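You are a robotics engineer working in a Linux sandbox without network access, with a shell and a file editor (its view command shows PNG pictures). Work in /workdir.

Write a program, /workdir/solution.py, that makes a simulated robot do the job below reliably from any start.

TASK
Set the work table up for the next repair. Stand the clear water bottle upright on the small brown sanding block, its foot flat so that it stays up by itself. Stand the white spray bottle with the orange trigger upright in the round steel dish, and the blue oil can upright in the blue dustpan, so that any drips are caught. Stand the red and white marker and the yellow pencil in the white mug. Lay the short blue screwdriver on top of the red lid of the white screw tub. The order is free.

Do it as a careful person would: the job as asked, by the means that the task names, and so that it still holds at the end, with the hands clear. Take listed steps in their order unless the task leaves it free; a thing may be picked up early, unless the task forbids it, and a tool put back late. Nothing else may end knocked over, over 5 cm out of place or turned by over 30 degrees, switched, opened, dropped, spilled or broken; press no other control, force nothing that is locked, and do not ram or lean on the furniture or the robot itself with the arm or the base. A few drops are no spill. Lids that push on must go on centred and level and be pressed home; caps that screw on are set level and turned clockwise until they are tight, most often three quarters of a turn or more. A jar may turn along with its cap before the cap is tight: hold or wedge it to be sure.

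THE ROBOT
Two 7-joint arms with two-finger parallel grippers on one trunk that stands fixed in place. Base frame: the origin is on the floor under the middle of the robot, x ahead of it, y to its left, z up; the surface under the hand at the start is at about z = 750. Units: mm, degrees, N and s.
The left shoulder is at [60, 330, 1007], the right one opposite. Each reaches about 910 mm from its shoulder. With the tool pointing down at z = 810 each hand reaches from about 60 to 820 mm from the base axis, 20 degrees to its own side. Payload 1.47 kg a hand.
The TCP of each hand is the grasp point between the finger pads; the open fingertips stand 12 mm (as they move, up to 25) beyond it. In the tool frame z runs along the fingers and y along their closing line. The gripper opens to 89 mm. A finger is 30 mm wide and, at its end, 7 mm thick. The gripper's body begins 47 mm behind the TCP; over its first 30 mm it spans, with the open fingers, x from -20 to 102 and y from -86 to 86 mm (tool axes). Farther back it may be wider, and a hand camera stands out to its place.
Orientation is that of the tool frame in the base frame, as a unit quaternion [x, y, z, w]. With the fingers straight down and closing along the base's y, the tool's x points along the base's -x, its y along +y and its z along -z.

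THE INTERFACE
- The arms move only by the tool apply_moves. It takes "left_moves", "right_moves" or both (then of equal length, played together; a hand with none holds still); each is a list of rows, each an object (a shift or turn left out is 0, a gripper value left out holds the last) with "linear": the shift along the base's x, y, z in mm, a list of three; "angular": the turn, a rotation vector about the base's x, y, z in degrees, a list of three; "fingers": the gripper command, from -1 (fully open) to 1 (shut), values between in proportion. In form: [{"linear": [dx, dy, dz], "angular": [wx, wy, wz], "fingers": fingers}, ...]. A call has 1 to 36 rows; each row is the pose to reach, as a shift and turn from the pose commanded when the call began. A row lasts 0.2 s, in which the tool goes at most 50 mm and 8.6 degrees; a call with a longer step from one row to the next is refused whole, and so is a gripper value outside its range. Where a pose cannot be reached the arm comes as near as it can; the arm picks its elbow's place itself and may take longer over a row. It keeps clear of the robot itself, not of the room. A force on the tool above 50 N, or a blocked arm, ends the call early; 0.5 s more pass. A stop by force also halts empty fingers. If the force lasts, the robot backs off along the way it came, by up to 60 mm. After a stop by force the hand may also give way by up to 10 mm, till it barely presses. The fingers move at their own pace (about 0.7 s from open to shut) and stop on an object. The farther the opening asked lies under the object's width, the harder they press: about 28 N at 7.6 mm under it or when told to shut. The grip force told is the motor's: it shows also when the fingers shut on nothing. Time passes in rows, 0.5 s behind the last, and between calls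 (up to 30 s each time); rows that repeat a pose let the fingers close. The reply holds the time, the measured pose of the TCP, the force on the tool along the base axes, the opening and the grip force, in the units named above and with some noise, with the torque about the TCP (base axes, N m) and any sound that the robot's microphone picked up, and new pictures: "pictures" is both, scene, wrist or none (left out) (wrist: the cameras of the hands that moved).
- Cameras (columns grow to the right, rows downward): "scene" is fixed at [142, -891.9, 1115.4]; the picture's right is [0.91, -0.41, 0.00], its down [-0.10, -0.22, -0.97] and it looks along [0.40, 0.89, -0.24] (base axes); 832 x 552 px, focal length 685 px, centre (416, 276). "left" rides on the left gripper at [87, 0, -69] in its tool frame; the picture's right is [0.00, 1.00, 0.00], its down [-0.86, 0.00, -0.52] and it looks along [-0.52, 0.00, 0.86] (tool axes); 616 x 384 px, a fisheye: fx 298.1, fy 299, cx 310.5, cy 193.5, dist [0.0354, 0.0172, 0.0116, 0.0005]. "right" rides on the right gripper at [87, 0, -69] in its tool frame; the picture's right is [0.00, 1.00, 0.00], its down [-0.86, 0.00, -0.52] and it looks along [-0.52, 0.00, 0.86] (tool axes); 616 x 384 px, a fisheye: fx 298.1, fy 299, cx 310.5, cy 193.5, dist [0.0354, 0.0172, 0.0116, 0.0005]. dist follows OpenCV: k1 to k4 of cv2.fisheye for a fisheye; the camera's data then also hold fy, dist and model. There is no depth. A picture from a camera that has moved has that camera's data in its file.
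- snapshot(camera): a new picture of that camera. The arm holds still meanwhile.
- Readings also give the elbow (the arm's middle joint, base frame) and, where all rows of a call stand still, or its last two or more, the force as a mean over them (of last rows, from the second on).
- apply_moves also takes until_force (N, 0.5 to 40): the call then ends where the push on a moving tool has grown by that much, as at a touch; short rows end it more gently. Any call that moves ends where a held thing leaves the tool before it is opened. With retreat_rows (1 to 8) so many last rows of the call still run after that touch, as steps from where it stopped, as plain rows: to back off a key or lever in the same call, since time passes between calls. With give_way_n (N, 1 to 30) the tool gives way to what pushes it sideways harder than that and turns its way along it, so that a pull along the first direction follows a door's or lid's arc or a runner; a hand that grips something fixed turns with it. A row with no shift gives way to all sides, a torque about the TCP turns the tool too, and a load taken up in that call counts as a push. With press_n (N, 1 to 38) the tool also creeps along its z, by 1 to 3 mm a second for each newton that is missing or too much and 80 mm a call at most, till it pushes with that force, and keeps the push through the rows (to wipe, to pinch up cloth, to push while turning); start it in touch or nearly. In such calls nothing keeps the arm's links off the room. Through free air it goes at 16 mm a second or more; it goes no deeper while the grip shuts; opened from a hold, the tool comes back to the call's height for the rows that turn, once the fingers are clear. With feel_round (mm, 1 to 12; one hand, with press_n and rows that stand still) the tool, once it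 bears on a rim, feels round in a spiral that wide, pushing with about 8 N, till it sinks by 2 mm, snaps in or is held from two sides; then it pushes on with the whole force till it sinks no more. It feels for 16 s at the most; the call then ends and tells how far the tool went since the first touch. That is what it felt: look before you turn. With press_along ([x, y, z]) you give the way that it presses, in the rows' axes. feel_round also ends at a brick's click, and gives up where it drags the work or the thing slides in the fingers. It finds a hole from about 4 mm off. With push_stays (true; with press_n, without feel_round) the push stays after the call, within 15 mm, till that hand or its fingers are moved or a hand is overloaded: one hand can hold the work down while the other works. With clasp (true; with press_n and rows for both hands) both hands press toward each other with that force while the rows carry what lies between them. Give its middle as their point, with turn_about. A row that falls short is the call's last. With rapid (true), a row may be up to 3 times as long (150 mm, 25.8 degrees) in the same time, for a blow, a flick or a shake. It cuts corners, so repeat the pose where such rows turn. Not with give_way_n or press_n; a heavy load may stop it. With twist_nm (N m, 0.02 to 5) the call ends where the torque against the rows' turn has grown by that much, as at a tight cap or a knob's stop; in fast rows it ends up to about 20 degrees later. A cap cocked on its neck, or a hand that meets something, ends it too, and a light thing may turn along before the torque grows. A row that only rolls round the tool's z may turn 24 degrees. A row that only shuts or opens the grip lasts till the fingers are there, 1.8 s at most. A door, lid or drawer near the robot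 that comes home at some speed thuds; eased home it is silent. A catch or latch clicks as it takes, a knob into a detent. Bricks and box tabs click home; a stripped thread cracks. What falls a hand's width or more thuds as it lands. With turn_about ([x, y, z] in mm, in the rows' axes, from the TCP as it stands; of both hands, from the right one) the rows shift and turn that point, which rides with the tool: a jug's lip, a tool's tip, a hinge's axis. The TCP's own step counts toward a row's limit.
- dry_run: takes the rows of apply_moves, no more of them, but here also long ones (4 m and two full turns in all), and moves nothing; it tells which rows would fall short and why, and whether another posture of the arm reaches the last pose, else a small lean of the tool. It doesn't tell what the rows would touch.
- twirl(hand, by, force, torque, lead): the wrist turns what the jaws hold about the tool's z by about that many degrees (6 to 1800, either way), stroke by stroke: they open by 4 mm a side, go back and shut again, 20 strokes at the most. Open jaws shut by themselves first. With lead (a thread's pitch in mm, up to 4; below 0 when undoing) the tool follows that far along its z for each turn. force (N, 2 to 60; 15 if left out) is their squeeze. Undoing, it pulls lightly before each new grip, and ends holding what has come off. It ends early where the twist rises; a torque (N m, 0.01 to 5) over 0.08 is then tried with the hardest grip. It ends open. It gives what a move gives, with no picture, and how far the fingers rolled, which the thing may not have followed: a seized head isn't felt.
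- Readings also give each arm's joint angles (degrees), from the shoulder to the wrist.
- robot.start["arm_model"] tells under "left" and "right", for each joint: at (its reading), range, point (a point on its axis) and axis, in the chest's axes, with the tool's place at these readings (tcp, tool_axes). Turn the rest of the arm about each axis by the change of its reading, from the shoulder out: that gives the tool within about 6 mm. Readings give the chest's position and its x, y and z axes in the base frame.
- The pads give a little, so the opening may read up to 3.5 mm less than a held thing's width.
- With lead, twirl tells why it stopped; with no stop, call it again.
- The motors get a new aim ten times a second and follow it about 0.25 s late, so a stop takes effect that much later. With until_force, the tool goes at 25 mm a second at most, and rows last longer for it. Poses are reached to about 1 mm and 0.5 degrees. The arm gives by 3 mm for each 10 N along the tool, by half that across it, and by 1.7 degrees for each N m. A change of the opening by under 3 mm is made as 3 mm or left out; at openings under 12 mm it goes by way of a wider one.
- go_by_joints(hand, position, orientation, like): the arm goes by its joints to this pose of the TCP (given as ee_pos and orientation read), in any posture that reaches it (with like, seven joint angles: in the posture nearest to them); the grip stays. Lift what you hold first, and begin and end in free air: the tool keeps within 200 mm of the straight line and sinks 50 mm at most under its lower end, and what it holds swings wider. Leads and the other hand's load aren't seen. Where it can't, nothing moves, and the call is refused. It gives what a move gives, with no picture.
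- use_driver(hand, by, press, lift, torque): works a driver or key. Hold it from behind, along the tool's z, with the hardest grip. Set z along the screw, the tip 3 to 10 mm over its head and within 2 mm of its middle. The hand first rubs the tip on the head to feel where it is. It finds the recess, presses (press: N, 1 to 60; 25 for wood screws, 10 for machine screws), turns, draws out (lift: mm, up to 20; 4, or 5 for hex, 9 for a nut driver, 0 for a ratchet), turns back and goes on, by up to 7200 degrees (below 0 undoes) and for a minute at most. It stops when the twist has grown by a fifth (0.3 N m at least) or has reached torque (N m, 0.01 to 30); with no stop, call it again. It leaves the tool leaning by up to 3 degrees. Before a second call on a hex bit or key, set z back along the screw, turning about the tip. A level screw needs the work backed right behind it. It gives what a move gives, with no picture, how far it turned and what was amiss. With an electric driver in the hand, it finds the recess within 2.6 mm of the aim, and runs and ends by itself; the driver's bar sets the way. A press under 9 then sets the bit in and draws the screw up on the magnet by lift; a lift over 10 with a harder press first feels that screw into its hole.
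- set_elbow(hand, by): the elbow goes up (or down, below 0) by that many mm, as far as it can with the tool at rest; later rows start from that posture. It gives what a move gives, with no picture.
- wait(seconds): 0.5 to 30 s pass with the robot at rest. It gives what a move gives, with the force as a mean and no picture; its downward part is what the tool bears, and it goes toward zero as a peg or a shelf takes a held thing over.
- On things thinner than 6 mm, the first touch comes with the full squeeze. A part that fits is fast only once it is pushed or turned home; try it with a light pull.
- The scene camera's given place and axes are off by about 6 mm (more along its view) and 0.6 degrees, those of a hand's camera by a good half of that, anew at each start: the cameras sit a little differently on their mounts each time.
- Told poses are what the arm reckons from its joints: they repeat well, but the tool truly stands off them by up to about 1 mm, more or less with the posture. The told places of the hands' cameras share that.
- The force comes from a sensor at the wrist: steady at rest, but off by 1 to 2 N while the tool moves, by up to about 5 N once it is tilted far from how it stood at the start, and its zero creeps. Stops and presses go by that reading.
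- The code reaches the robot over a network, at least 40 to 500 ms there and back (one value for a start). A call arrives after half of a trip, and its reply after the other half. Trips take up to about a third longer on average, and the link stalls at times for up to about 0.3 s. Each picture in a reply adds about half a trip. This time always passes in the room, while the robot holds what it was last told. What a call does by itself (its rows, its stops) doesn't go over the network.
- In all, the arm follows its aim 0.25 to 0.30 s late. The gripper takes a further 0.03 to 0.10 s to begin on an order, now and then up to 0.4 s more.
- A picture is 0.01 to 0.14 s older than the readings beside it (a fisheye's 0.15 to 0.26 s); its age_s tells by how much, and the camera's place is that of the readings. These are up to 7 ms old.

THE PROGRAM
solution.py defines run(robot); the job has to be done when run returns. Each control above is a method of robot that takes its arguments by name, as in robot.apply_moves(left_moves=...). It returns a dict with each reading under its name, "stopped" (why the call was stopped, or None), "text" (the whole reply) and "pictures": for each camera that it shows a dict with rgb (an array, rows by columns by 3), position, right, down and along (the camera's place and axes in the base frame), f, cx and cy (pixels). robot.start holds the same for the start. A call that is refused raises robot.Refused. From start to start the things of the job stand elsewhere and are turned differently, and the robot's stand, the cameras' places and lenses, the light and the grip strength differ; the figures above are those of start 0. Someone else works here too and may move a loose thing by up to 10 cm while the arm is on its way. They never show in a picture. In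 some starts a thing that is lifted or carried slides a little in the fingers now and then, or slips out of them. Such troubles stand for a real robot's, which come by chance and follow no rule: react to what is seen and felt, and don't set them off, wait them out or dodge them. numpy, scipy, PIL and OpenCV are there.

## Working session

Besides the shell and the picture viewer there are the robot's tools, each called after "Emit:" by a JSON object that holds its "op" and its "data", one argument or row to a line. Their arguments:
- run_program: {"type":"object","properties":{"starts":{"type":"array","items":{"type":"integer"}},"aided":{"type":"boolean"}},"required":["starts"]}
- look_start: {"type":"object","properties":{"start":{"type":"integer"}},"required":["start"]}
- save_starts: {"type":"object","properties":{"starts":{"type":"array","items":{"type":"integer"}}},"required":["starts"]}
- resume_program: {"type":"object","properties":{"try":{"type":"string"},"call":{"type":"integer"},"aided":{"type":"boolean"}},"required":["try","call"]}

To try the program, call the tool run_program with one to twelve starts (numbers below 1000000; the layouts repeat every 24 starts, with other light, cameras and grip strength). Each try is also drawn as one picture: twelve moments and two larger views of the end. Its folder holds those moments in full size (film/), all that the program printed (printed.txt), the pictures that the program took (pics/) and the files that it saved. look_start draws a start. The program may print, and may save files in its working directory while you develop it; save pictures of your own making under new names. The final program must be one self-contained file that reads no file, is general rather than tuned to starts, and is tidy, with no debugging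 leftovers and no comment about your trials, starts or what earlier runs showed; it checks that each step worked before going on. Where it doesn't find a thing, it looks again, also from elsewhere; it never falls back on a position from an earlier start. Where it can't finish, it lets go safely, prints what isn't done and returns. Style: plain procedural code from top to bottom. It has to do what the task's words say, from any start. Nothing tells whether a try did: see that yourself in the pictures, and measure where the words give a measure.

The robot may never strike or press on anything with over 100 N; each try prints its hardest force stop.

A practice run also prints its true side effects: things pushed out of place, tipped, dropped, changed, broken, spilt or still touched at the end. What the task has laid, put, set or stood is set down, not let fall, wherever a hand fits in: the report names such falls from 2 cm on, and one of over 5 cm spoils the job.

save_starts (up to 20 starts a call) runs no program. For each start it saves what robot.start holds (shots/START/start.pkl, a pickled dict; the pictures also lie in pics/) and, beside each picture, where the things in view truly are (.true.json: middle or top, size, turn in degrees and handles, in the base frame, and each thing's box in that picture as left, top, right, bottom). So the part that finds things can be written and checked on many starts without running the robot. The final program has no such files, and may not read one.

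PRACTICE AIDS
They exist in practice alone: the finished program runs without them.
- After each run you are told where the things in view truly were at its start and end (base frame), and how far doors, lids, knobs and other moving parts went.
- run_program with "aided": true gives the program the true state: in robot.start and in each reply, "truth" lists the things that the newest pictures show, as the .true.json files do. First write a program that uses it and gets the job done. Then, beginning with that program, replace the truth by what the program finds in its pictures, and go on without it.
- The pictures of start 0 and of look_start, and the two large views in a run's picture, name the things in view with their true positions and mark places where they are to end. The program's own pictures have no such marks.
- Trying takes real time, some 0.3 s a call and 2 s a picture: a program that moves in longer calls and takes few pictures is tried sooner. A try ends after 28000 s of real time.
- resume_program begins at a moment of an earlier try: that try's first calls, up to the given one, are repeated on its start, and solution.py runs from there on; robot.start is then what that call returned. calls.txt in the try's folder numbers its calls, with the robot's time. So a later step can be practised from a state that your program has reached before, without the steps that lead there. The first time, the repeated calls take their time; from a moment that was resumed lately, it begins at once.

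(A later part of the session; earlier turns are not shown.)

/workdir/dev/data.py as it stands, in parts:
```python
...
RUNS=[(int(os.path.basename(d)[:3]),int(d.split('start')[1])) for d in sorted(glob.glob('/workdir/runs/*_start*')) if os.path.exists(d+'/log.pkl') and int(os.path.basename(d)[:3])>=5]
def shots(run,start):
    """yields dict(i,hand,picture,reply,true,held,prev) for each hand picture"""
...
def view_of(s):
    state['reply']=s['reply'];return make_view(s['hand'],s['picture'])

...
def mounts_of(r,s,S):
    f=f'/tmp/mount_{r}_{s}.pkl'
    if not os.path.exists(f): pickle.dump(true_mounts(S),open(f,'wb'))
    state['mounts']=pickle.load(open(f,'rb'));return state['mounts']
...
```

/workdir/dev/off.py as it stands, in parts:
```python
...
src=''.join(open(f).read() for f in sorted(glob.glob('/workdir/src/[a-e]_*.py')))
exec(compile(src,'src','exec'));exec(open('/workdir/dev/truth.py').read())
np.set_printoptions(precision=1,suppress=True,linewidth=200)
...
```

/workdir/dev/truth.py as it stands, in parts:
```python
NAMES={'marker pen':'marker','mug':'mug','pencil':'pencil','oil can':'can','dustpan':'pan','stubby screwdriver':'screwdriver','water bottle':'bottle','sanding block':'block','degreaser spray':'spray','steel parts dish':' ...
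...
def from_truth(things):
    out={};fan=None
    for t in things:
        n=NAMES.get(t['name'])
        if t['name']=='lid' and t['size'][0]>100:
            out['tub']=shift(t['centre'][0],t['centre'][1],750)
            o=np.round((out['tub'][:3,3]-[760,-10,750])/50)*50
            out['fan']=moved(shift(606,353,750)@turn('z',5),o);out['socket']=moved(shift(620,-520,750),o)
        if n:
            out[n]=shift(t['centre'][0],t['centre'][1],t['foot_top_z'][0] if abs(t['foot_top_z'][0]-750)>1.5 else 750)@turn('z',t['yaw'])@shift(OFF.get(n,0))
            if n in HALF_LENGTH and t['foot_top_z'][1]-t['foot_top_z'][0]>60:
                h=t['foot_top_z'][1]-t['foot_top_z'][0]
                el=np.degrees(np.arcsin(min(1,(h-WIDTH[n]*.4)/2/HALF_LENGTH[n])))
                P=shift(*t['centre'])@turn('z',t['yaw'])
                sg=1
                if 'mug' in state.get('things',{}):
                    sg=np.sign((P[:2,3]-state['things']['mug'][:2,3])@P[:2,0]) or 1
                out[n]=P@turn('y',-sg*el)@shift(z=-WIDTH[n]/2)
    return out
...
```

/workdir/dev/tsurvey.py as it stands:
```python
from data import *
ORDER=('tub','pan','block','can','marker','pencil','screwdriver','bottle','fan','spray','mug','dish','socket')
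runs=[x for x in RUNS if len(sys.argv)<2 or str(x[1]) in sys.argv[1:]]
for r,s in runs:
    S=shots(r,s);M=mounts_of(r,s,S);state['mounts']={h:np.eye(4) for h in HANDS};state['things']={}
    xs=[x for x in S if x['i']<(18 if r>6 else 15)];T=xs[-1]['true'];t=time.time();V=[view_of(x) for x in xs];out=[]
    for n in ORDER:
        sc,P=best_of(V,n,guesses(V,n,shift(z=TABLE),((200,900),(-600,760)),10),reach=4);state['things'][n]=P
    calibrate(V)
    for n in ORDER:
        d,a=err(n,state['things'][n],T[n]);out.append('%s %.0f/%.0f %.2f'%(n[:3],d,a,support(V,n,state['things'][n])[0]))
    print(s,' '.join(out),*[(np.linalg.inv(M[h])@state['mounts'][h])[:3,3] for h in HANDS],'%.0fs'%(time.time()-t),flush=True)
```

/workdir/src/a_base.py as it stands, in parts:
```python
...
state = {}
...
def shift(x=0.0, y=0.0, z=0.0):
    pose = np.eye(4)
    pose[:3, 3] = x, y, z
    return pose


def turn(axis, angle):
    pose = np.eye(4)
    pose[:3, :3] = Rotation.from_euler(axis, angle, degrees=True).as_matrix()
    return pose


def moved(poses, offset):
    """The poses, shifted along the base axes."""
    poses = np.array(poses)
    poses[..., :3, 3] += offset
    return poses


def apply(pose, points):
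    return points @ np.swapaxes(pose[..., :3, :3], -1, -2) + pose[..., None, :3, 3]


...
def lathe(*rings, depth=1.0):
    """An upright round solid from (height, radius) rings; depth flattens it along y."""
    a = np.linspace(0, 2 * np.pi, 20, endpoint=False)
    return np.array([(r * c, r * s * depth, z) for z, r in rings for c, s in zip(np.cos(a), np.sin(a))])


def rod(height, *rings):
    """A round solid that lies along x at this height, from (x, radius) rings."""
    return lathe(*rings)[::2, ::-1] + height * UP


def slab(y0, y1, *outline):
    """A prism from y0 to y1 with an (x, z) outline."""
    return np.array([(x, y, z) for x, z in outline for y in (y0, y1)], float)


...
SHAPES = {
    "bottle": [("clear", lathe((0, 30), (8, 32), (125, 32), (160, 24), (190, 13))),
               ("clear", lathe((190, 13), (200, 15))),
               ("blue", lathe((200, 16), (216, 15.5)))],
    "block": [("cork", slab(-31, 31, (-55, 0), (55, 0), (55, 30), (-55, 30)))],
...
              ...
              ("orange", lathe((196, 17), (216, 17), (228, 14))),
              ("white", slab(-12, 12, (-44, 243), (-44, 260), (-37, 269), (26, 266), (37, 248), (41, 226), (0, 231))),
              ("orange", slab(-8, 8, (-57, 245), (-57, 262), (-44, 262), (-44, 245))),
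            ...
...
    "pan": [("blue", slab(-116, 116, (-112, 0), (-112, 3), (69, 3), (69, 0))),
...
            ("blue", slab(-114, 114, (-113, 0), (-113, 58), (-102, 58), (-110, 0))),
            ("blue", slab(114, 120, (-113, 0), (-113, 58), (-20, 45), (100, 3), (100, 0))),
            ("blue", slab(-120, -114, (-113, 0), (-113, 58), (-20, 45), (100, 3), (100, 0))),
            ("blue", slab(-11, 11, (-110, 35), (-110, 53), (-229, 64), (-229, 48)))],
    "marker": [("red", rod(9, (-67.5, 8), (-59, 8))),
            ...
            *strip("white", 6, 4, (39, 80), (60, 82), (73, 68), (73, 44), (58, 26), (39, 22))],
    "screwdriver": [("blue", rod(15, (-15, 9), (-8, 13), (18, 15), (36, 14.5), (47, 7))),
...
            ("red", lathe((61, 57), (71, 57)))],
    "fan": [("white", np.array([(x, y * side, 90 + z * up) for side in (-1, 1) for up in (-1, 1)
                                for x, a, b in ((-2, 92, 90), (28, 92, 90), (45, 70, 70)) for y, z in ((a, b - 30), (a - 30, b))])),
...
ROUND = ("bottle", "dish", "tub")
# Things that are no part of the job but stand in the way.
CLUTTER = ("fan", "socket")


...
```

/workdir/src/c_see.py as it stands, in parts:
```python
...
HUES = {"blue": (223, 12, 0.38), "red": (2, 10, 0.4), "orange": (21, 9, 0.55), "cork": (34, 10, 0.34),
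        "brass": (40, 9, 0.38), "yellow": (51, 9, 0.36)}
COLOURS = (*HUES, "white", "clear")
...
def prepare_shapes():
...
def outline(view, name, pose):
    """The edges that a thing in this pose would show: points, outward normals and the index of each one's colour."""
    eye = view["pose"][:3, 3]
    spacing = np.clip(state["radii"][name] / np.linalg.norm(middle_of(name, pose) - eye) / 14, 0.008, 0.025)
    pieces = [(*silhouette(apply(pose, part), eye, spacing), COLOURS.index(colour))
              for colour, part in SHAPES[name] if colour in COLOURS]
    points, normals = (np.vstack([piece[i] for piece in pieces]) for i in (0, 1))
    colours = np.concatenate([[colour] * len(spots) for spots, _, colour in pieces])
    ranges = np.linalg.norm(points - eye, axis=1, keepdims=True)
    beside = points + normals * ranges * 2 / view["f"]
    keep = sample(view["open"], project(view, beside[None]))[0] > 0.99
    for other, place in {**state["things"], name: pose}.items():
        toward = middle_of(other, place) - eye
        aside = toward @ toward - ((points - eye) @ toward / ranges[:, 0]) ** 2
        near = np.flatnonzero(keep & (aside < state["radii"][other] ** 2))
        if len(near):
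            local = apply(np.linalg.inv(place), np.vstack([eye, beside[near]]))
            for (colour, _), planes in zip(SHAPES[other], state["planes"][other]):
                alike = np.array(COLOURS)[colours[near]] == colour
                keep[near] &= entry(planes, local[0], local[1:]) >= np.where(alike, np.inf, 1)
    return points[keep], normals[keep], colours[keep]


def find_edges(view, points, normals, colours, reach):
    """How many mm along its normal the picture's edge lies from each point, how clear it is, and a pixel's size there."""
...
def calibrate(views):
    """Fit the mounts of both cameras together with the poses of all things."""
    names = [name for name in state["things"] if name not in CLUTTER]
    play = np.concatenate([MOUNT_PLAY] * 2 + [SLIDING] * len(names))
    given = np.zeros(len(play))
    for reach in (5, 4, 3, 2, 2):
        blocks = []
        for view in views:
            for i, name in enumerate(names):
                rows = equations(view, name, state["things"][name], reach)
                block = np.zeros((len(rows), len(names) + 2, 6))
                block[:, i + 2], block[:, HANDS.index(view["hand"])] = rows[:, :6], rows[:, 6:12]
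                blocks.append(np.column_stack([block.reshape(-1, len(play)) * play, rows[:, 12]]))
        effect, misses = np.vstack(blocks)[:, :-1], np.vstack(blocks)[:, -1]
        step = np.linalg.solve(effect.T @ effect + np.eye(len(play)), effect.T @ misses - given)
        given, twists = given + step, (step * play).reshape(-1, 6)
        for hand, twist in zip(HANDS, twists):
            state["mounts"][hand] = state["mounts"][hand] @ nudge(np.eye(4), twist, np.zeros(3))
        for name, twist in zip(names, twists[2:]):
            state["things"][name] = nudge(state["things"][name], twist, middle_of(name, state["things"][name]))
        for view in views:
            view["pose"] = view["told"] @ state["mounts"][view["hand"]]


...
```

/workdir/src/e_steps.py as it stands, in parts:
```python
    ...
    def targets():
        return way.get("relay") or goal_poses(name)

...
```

View /workdir/dev/o.png

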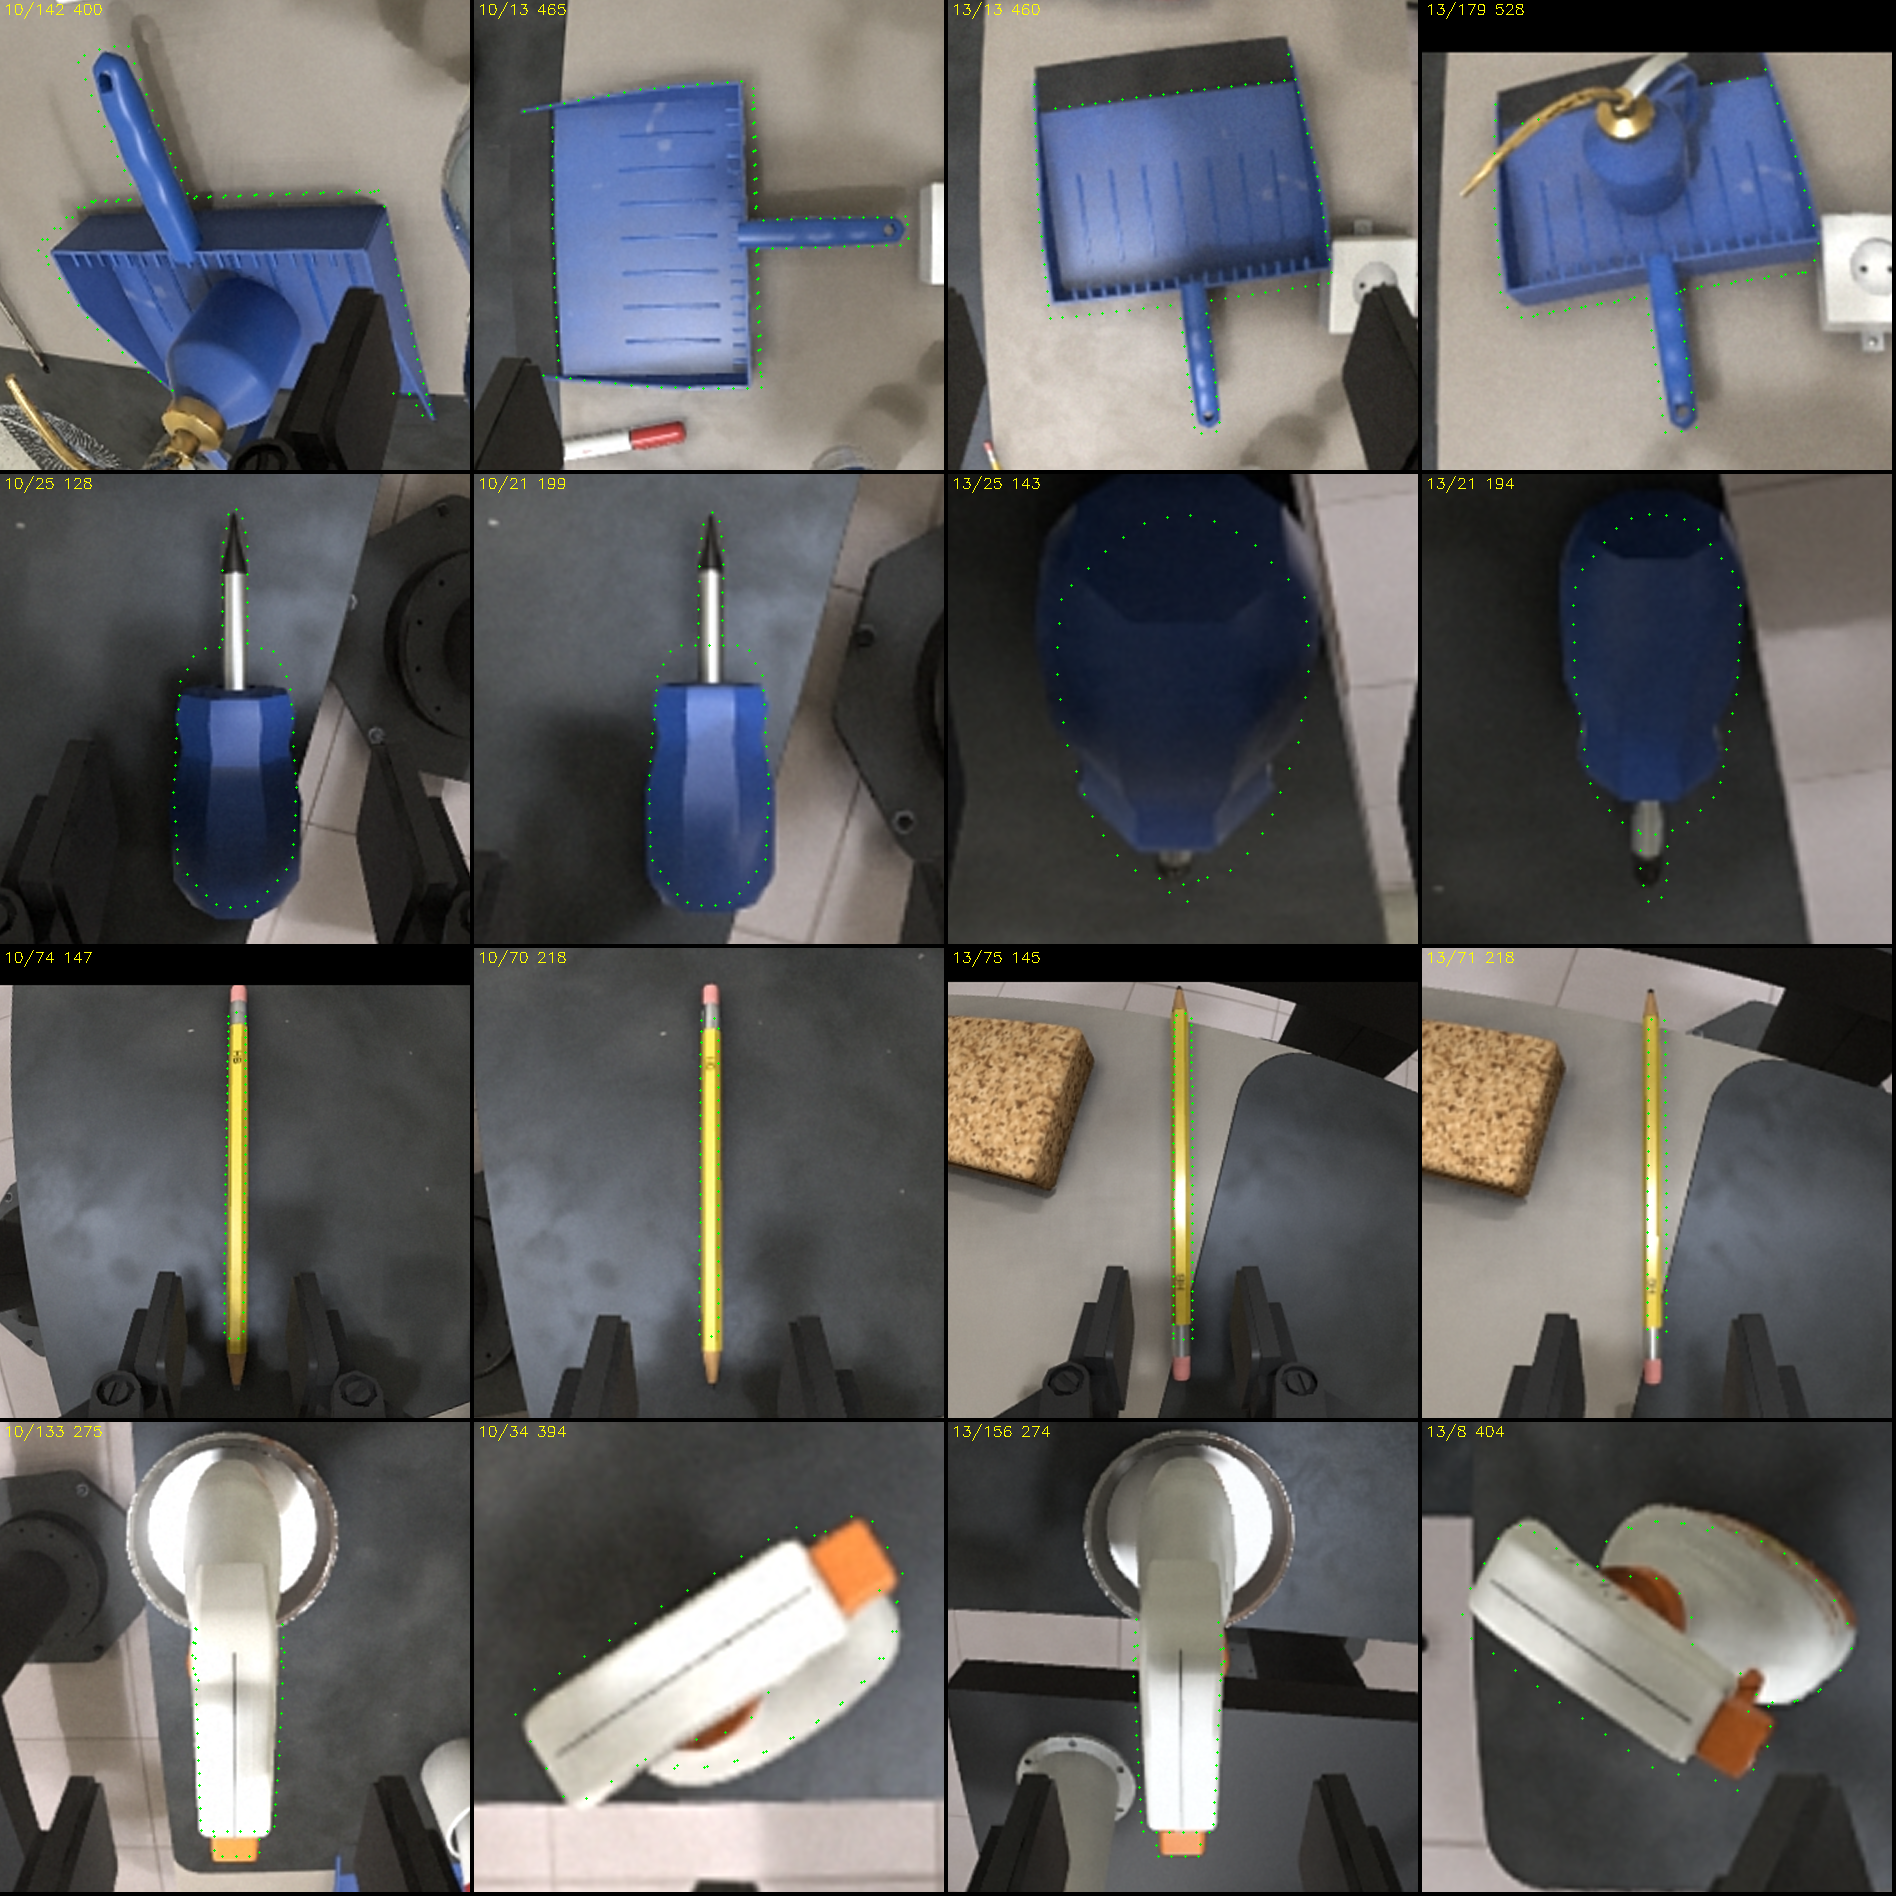

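```bash
cd /workdir; python - <<'E'
s=open('/workdir/src/a_base.py').read()
a=s.index('    "fan": [');b=s.index('}\n',a)
s=s[:a]+'''    "fan": [("white", np.vstack([slab(-62, 62, (0, 0), (30, 0), (30, 180), (0, 180)),
                                 slab(-92, 92, (0, 30), (30, 30), (30, 150), (0, 150)),
                                 slab(-75, 55, (48, 30), (48, 150))])),
            ("white", np.vstack([slab(-55, 10, (48, 58), (48, 122)), slab(-20, 18, (185, 70), (185, 110))])),
            ("white", apply(shift(262, 0, 100) @ turn("z", -13) @ turn("x", 90), lathe((0, 48), (85, 40)))),
            ("white", apply(shift(262, 0, 100) @ turn("z", -13) @ turn("x", 90), lathe((-60, 108), (-25, 108), (0, 55))))],
'''+s[b:]
s=s.replace('''    "screwdriver": [("blue", rod(15, (-15, 9), (-8, 13), (18, 15), (36, 14.5), (47, 7))),
                    ("white", rod(15, (-47, 1.5), (-38, 3), (-15, 3)))],''','''    "screwdriver": [("blue", rod(15, (-6, 12.5), (8, 12.5))),
                    ("blue", rod(15, (8, 12.5), (22, 15.5), (40, 15.5), (47, 10))),
                    ("white", rod(15, (-34, 2.7), (-6, 2.7))),
                    ("other", rod(15, (-47, 1), (-34, 3)))],''')
s=s.replace('''slab(-116, 116, (-112, 0), (-112, 3), (69, 3), (69, 0))''','''slab(-116, 116, (-100, 0), (-100, 3), (69, 3), (69, 0))''')
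s=s.replace('''slab(-114, 114, (-113, 0), (-113, 58), (-102, 58), (-110, 0))''','''slab(-114, 114, (-101, 0), (-101, 58), (-94, 58), (-98, 0))''')
s=s.replace('''(-113, 0), (-113, 58), (-20, 45)''','''(-101, 0), (-101, 58), (-20, 45)''').replace("(-110, 35), (-110, 53)","(-100, 35), (-100, 53)")
s=s.replace('''("white", slab(-12, 12, (-44, 243), (-44, 260), (-37, 269), (26, 266), (37, 248), (41, 226), (0, 231))),''','''("white", np.vstack([slab(-12, 12, (-44, 243), (-44, 260), (37, 248), (41, 226), (0, 231)),
                                   slab(-11, 11, (-37, 269), (26, 266))])),''')
s=s.replace('''# Things that are no part of the job but stand in the way.
CLUTTER = ("fan", "socket")
''','')
open('/workdir/src/a_base.py','w').write(s)
s=open('/workdir/src/c_see.py').read()
s=s.replace('if name not in CLUTTER]','if name != "fan"]')
s=s.replace('''alike = np.array(COLOURS)[colours[near]] == colour''','''alike = (np.array(COLOURS)[colours[near]] == colour) & (other == name or colour in HUES)''')
open('/workdir/src/c_see.py','w').write(s)
s=open('/workdir/dev/truth.py').read()
s=s.replace(";out['socket']=moved(shift(620,-520,750),o)","")
open('/workdir/dev/truth.py','w').write(s)
s=open('/workdir/dev/tsurvey.py').read()
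s=s.replace(",'socket')",")")
open('/workdir/dev/tsurvey.py','w').write(s)
E
cat > dev/tune.py <<'E'
from data import *
import ast,copy
text=open('/workdir/src/a_base.py').read()
node=[n for n in ast.parse(text).body if isinstance(n,ast.Assign) and n.targets[0].id=='SHAPES'][0].value
names=sys.argv[1:]
D=[]
for r,s in RUNS[::2]:
    S=shots(r,s);mounts_of(r,s,S)
    for x in S:
        if x['i']>17 and x['i']%2: continue
        v=view_of(x);del v['rgb'];v.pop('png',0)
        v['maps']=v['maps'].astype(np.float16);v['logs']=v['logs'].astype(np.float16);v['open']=v['open'].astype(np.float16)
        if len(D)<330: D.append((v,x['true'],x['held'],{NAMES.get(t['name']) for t in x['raw'] or []}|{'tub','fan'}))
print(len(D))
for name in names:
    N=[v for k,v in zip(node.keys,node.values) if k.value==name][0]
    lits=[c for c in ast.walk(N) if isinstance(c,ast.Constant) and isinstance(c.value,(int,float)) and c.value not in(0,90)]
    ev=lambda:eval(compile(ast.Expression(N),'x','eval'))
    x0=np.array([c.value for c in lits],float);sig=np.array([.02 if abs(v)<1 else (25 if name=='fan' else 3) for v in x0]);tot=np.zeros(len(x0))
    for reach in ((14,10,7,5,4,3) if name=='fan' else (4,3,2)):
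        SHAPES[name]=ev();prepare_shapes();V0=state['corners'][name];J=[]
        for c,sg in zip(lits,sig):
            c.value+=sg*.01;J.append((np.vstack([p for _,p in ev()])-V0)*100);c.value-=sg*.01
        J=np.array(J);H=np.eye(len(lits));g=-tot.copy();cl=[]
        for v,T,held,seen in D:
            if name not in seen or name not in T or abs(T[name][2,2])<.99 or (held and held[1]==name): continue
            state['things']=T;v=dict(v,**{k:v[k].astype(np.float32) for k in('maps','logs','open')})
            p,m,c=outline(v,name,T[name])
            if len(p)<4: continue
            d,w,px=find_edges(v,p,m,c,reach);cl.append(w.mean());L=apply(np.linalg.inv(T[name]),p);ml=m@T[name][:3,:3]
            # vertices that carry each point: those on the tangent plane, nearest on both sides
            rows=np.zeros((len(p),len(lits)));dist=np.abs(V0@ml.T-(L*ml).sum(1))
            for i in range(len(p)):
                k=np.flatnonzero(dist[:,i]<1e-3)
                if len(k)<2: w[i]=0;continue
                ww=1/(np.linalg.norm(V0[k]-L[i],axis=1)+1e-3);rows[i]=(J[:,k]@ml[i])@ww/ww.sum()
            w=w/(.7+.7*px)*min(1,40/len(p))**.5*.25;A=rows*w[:,None];H+=A.T@A;g+=A.T@(d*w)
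        st=np.linalg.solve(H,g);tot+=st
        for c,dx in zip(lits,st*sig): c.value+=dx
    for c in lits: c.value=round(float(c.value),2 if abs(c.value)<1 else 1)
    print(name,'%.2f'%np.mean(cl),'\n   '+'\n   '.join(ast.unparse(e) for e in N.elts),flush=True)
E
cd dev; rm /tmp/mount_*; OMP_NUM_THREADS=1 timeout 560 python tune.py pan screwdriver spray can bottle mug dish tub block marker fan
```

```text
302Traceback (most recent call last):
  File "/workdir/dev/tune.py", line 23, in <module>
    c.value+=sg*.01;J.append((np.vstack([p for _,p in ev()])-V0)*100);c.value-=sg*.01
                                                      ~~^^
  File "/workdir/dev/tune.py", line 18, in <lambda>
    ev=lambda:eval(compile(ast.Expression(N),'x','eval'))
                   ~~~~~~~^^^^^^^^^^^^^^^^^^^^^^^^^^^^^^
TypeError: got an invalid type in Constant: float64
```

```bash
cd /workdir && ls -la . src dev && wc -l src/*.py dev/*.py
```

```text
.:
total 80
drwxr-xr-x  8 agent agent  4096 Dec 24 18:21 .
drwxr-xr-x 22 root  root   4096 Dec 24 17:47 ..
drwxr-xr-x  2 agent agent  4096 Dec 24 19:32 dev
drwxr-xr-x  2 agent agent  4096 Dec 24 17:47 pics
drwxr-xr-x 23 agent agent  4096 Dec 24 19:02 runs
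drwxr-xr-x 42 agent agent  4096 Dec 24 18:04 shots
-rw-r--r--  1 agent agent 42409 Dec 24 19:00 solution.py
drwxr-xr-x  2 agent agent  4096 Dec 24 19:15 src
drwxr-xr-x  3 agent agent  4096 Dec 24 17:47 start0

dev:
total 28680
drwxr-xr-x 2 agent agent    4096 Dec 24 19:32 .
drwxr-xr-x 8 agent agent    4096 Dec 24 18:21 ..
-rw-r--r-- 1 agent agent    1518 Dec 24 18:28 a.txt
-rw-r--r-- 1 agent agent    1185 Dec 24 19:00 aided.py
-rw-r--r-- 1 agent agent    1528 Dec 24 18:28 b.txt
-rw-r--r-- 1 agent agent     569 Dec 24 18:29 build.py
-rw-r--r-- 1 agent agent    1841 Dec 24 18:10 cam.py
-rw-r--r-- 1 agent agent     974 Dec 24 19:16 carve.py
-rw-r--r-- 1 agent agent     626 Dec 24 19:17 carve2.py
-rw-r--r-- 1 agent agent    1725 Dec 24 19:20 cstat.py
-rw-r--r-- 1 agent agent    3599 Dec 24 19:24 data.py
-rw-r--r-- 1 agent agent     710 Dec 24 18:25 dbg.py
-rw-r--r-- 1 agent agent    1382 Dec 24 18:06 kin.py
-rw-r--r-- 1 agent agent     336 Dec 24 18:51 lg.py
-rw-r--r-- 1 agent agent    2883 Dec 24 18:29 logwrap.py
-rw-r--r-- 1 agent agent 4237752 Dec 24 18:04 m0.png
-rw-r--r-- 1 agent agent 4350756 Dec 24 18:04 m12.png
-rw-r--r-- 1 agent agent 4133190 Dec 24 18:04 m16.png
-rw-r--r-- 1 agent agent 4180625 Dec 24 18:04 m20.png
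-rw-r--r-- 1 agent agent 4206845 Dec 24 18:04 m4.png
-rw-r--r-- 1 agent agent 4259344 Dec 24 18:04 m8.png
-rw-r--r-- 1 agent agent     533 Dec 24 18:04 mont.py
-rw-r--r-- 1 agent agent 3886686 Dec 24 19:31 o.png
-rw-r--r-- 1 agent agent    1447 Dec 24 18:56 off.py
-rw-r--r-- 1 agent agent     474 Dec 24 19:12 seq.py
-rw-r--r-- 1 agent agent     597 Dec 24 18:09 sheet.py
-rw-r--r-- 1 agent agent    1869 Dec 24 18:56 tplan.py
-rw-r--r-- 1 agent agent    1775 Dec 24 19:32 truth.py
-rw-r--r-- 1 agent agent     841 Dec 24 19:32 tsurvey.py
-rw-r--r-- 1 agent agent    2574 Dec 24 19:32 tune.py
-rw-r--r-- 1 agent agent    1447 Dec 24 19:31 zoom.py

src:
total 68
drwxr-xr-x 2 agent agent  4096 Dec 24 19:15 .
drwxr-xr-x 8 agent agent  4096 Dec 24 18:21 ..
-rw-r--r-- 1 agent agent  7703 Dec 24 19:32 a_base.py
-rw-r--r-- 1 agent agent 12917 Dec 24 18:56 b_arm.py
-rw-r--r-- 1 agent agent 14584 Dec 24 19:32 c_see.py
-rw-r--r-- 1 agent agent 11168 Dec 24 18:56 d_plan.py
-rw-r--r-- 1 agent agent  5744 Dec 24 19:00 e_steps.py
  163 src/a_base.py
  270 src/b_arm.py
  265 src/c_see.py
  215 src/d_plan.py
  137 src/e_steps.py
   24 dev/aided.py
   10 dev/build.py
   32 dev/cam.py
   18 dev/carve.py
    9 dev/carve2.py
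   28 dev/cstat.py
   63 dev/data.py
   14 dev/dbg.py
   30 dev/kin.py
    7 dev/lg.py
   49 dev/logwrap.py
   12 dev/mont.py
   25 dev/off.py
    7 dev/seq.py
   11 dev/sheet.py
   34 dev/tplan.py
   28 dev/truth.py
   12 dev/tsurvey.py
   41 dev/tune.py
   24 dev/zoom.py
 1528 total
```

```bash
cd /workdir && cat src/a_base.py
```

```text
"""Set the work table up for the next repair.

The hand cameras find each thing by fitting a coloured solid model to the pictures. A kinematic model of
the arms then picks a hand, a grip and a path that keep clear of everything else. Each thing is looked at
again just before it is gripped, set down by touch, and checked afterwards.

Lengths are in mm and angles in degrees. A pose is a 4 x 4 matrix in the base frame.
"""
import cv2
import numpy as np
from scipy import ndimage
from scipy.optimize import least_squares, minimize
from scipy.sparse.csgraph import shortest_path
from scipy.spatial import ConvexHull, cKDTree
from scipy.spatial.transform import Rotation

TABLE = 750.0
FULL_OPENING = 89.0
HANDS = ("left", "right")
SIDE = {"left": 1, "right": -1}
UP = np.array([0.0, 0.0, 1.0])

# What the program knows: the robot, its last reply, the arm models and the poses of the things.
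state = {}


class Trouble(Exception):
    """A step did not go as planned."""


# ---------------------------------------------------------------- poses

def shift(x=0.0, y=0.0, z=0.0):
    pose = np.eye(4)
    pose[:3, 3] = x, y, z
    return pose


def turn(axis, angle):
    pose = np.eye(4)
    pose[:3, :3] = Rotation.from_euler(axis, angle, degrees=True).as_matrix()
    return pose


def moved(poses, offset):
    """The poses, shifted along the base axes."""
    poses = np.array(poses)
    poses[..., :3, 3] += offset
    return poses


def apply(pose, points):
    return points @ np.swapaxes(pose[..., :3, :3], -1, -2) + pose[..., None, :3, 3]


def turn_between(start, end):
    """Rotation vectors, in degrees about the base axes, that turn start into end."""
    change = end[..., :3, :3] @ np.swapaxes(start[..., :3, :3], -1, -2)
    return Rotation.from_matrix(change.reshape(-1, 3, 3)).as_rotvec(degrees=True).reshape(change.shape[:-1])


def heading(pose):
    return np.degrees(np.arctan2(pose[1, 0], pose[0, 0]))


def pointing(yaw, tilt):
    """The tool pointing down with its camera toward yaw, then tilted so that the fingers swing that way."""
    return turn("z", yaw) @ turn("y", -tilt) @ turn("x", 180)


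# ---------------------------------------------------------------- the things

def lathe(*rings, depth=1.0):
    """An upright round solid from (height, radius) rings; depth flattens it along y."""
    a = np.linspace(0, 2 * np.pi, 20, endpoint=False)
    return np.array([(r * c, r * s * depth, z) for z, r in rings for c, s in zip(np.cos(a), np.sin(a))])


def rod(height, *rings):
    """A round solid that lies along x at this height, from (x, radius) rings."""
    return lathe(*rings)[::2, ::-1] + height * UP


def slab(y0, y1, *outline):
    """A prism from y0 to y1 with an (x, z) outline."""
    return np.array([(x, y, z) for x, z in outline for y in (y0, y1)], float)


def strip(colour, half_width, half_thickness, *line):
    """A bent bar that follows an (x, z) line."""
    steps = [(dx * half_thickness, dz * half_thickness) for dx, dz in ((1, 0), (0, 1), (-1, 0), (0, -1))]
    return [(colour, slab(-half_width, half_width, *[(x + dx, z + dz) for x, z in pair for dx, dz in steps]))
            for pair in zip(line, line[1:])]


# Convex parts and their colours. The origin of a thing lies on the surface that it rests on.
SHAPES = {
    "bottle": [("clear", lathe((0, 30), (8, 32), (125, 32), (160, 24), (190, 13))),
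               ("clear", lathe((190, 13), (200, 15))),
               ("blue", lathe((200, 16), (216, 15.5)))],
    "block": [("cork", slab(-31, 31, (-55, 0), (55, 0), (55, 30), (-55, 30)))],
    "spray": [("white", lathe((0, 52), (6, 55), (85, 55), depth=0.53)),
              ("white", np.vstack([lathe((85, 55), (110, 52), (130, 43), depth=0.53), lathe((178, 14))])),
              ("white", lathe((178, 14), (196, 14))),
              ("orange", lathe((196, 17), (216, 17), (228, 14))),
              ("white", np.vstack([slab(-12, 12, (-44, 243), (-44, 260), (37, 248), (41, 226), (0, 231)),
                                   slab(-11, 11, (-37, 269), (26, 266))])),
              ("orange", slab(-8, 8, (-57, 245), (-57, 262), (-44, 262), (-44, 245))),
              ("orange", slab(-6, 6, (-39, 240), (-31, 238), (-34, 197), (-40, 193), (-44, 212)))],
    "dish": [("other", lathe((0, 62), (39, 71))),
             ("white", lathe((39, 74), (42, 74)))],
    "can": [("blue", lathe((0, 39), (62, 39), (95, 18))),
            ("brass", lathe((95, 19.5), (108, 19.5))),
            ("brass", lathe((108, 8.5), (126, 8.5))),
            *strip("brass", 3.5, 3.5, (0, 126), (-15, 150), (-37, 168), (-65, 177), (-92, 180), (-121, 178)),
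            *strip("blue", 7, 1.5, (39, 15), (62, 28), (62, 92), (53, 98), (19, 102)),
            *strip("white", 6, 1.5, (8, 124), (30, 127), (60, 117))],
    "pan": [("blue", slab(-116, 116, (-100, 0), (-100, 3), (69, 3), (69, 0))),
            ("other", slab(-120, 120, (69, 0), (69, 3), (113, 1), (113, 0))),
            ("blue", slab(-114, 114, (-101, 0), (-101, 58), (-94, 58), (-98, 0))),
            ("blue", slab(114, 120, (-101, 0), (-101, 58), (-20, 45), (100, 3), (100, 0))),
            ("blue", slab(-120, -114, (-101, 0), (-101, 58), (-20, 45), (100, 3), (100, 0))),
            ("blue", slab(-11, 11, (-100, 35), (-100, 53), (-229, 64), (-229, 48)))],
    "marker": [("red", rod(9, (-67.5, 8), (-59, 8))),
               ("white", rod(9, (-59, 8.5), (20, 8.5))),
               ("red", rod(9, (20, 9), (62, 9), (67.5, 5)))],
    "pencil": [("other", rod(4, (-86, 3), (-67.5, 3))),
               ("yellow", rod(4, (-67.5, 3.9), (67.5, 3.9))),
               ("other", rod(4, (67.5, 3), (86, 3)))],
    "mug": [("white", lathe((0, 37), (5, 39), (95, 39))),
            *strip("white", 6, 4, (39, 80), (60, 82), (73, 68), (73, 44), (58, 26), (39, 22))],
    "screwdriver": [("blue", rod(15, (-6, 12.5), (8, 12.5))),
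                    ("blue", rod(15, (8, 12.5), (22, 15.5), (40, 15.5), (47, 10))),
                    ("white", rod(15, (-34, 2.7), (-6, 2.7))),
                    ("other", rod(15, (-47, 1), (-34, 3)))],
    "tub": [("other", lathe((0, 48), (61, 53))),
            ("red", lathe((61, 57), (71, 57)))],
    "fan": [("white", np.vstack([slab(-62, 62, (0, 0), (30, 0), (30, 180), (0, 180)),
                                 slab(-92, 92, (0, 30), (30, 30), (30, 150), (0, 150)),
                                 slab(-75, 55, (48, 30), (48, 150))])),
            ("white", np.vstack([slab(-55, 10, (48, 58), (48, 122)), slab(-20, 18, (185, 70), (185, 110))])),
            ("white", apply(shift(262, 0, 100) @ turn("z", -13) @ turn("x", 90), lathe((0, 48), (85, 40)))),
            ("white", apply(shift(262, 0, 100) @ turn("z", -13) @ turn("x", 90), lathe((-60, 108), (-25, 108), (0, 55))))],
}

# Where each thing goes, in the preferred order: small things first, while the hands have the most room.
GOALS = {"screwdriver": "tub", "marker": "mug", "pencil": "mug", "can": "pan", "spray": "dish", "bottle": "block"}
# The height at which a thing rests in or on its goal.
FLOOR = {"tub": 71, "mug": 7, "pan": 3.5, "dish": 14, "block": 30}
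# The width of each thing where it is gripped.
WIDTH = {"screwdriver": 30, "marker": 17, "pencil": 7.5, "can": 39, "spray": 24, "bottle": 32}
HALF_LENGTH = {"marker": 67.5, "pencil": 86}
UPRIGHT = ("can", "spray", "bottle")
ROUND = ("bottle", "dish", "tub")


def skin(name, spacing):
    """Points all over the surface of a thing."""
    weights = np.array([(i, j, 30 - i - j) for i in range(31) for j in range(31 - i)]) / 30
    points = np.vstack([(weights @ part[ConvexHull(part).simplices]).reshape(-1, 3) for _, part in SHAPES[name]])
    return points[np.unique(np.round(points / spacing), axis=0, return_index=True)[1]]
```

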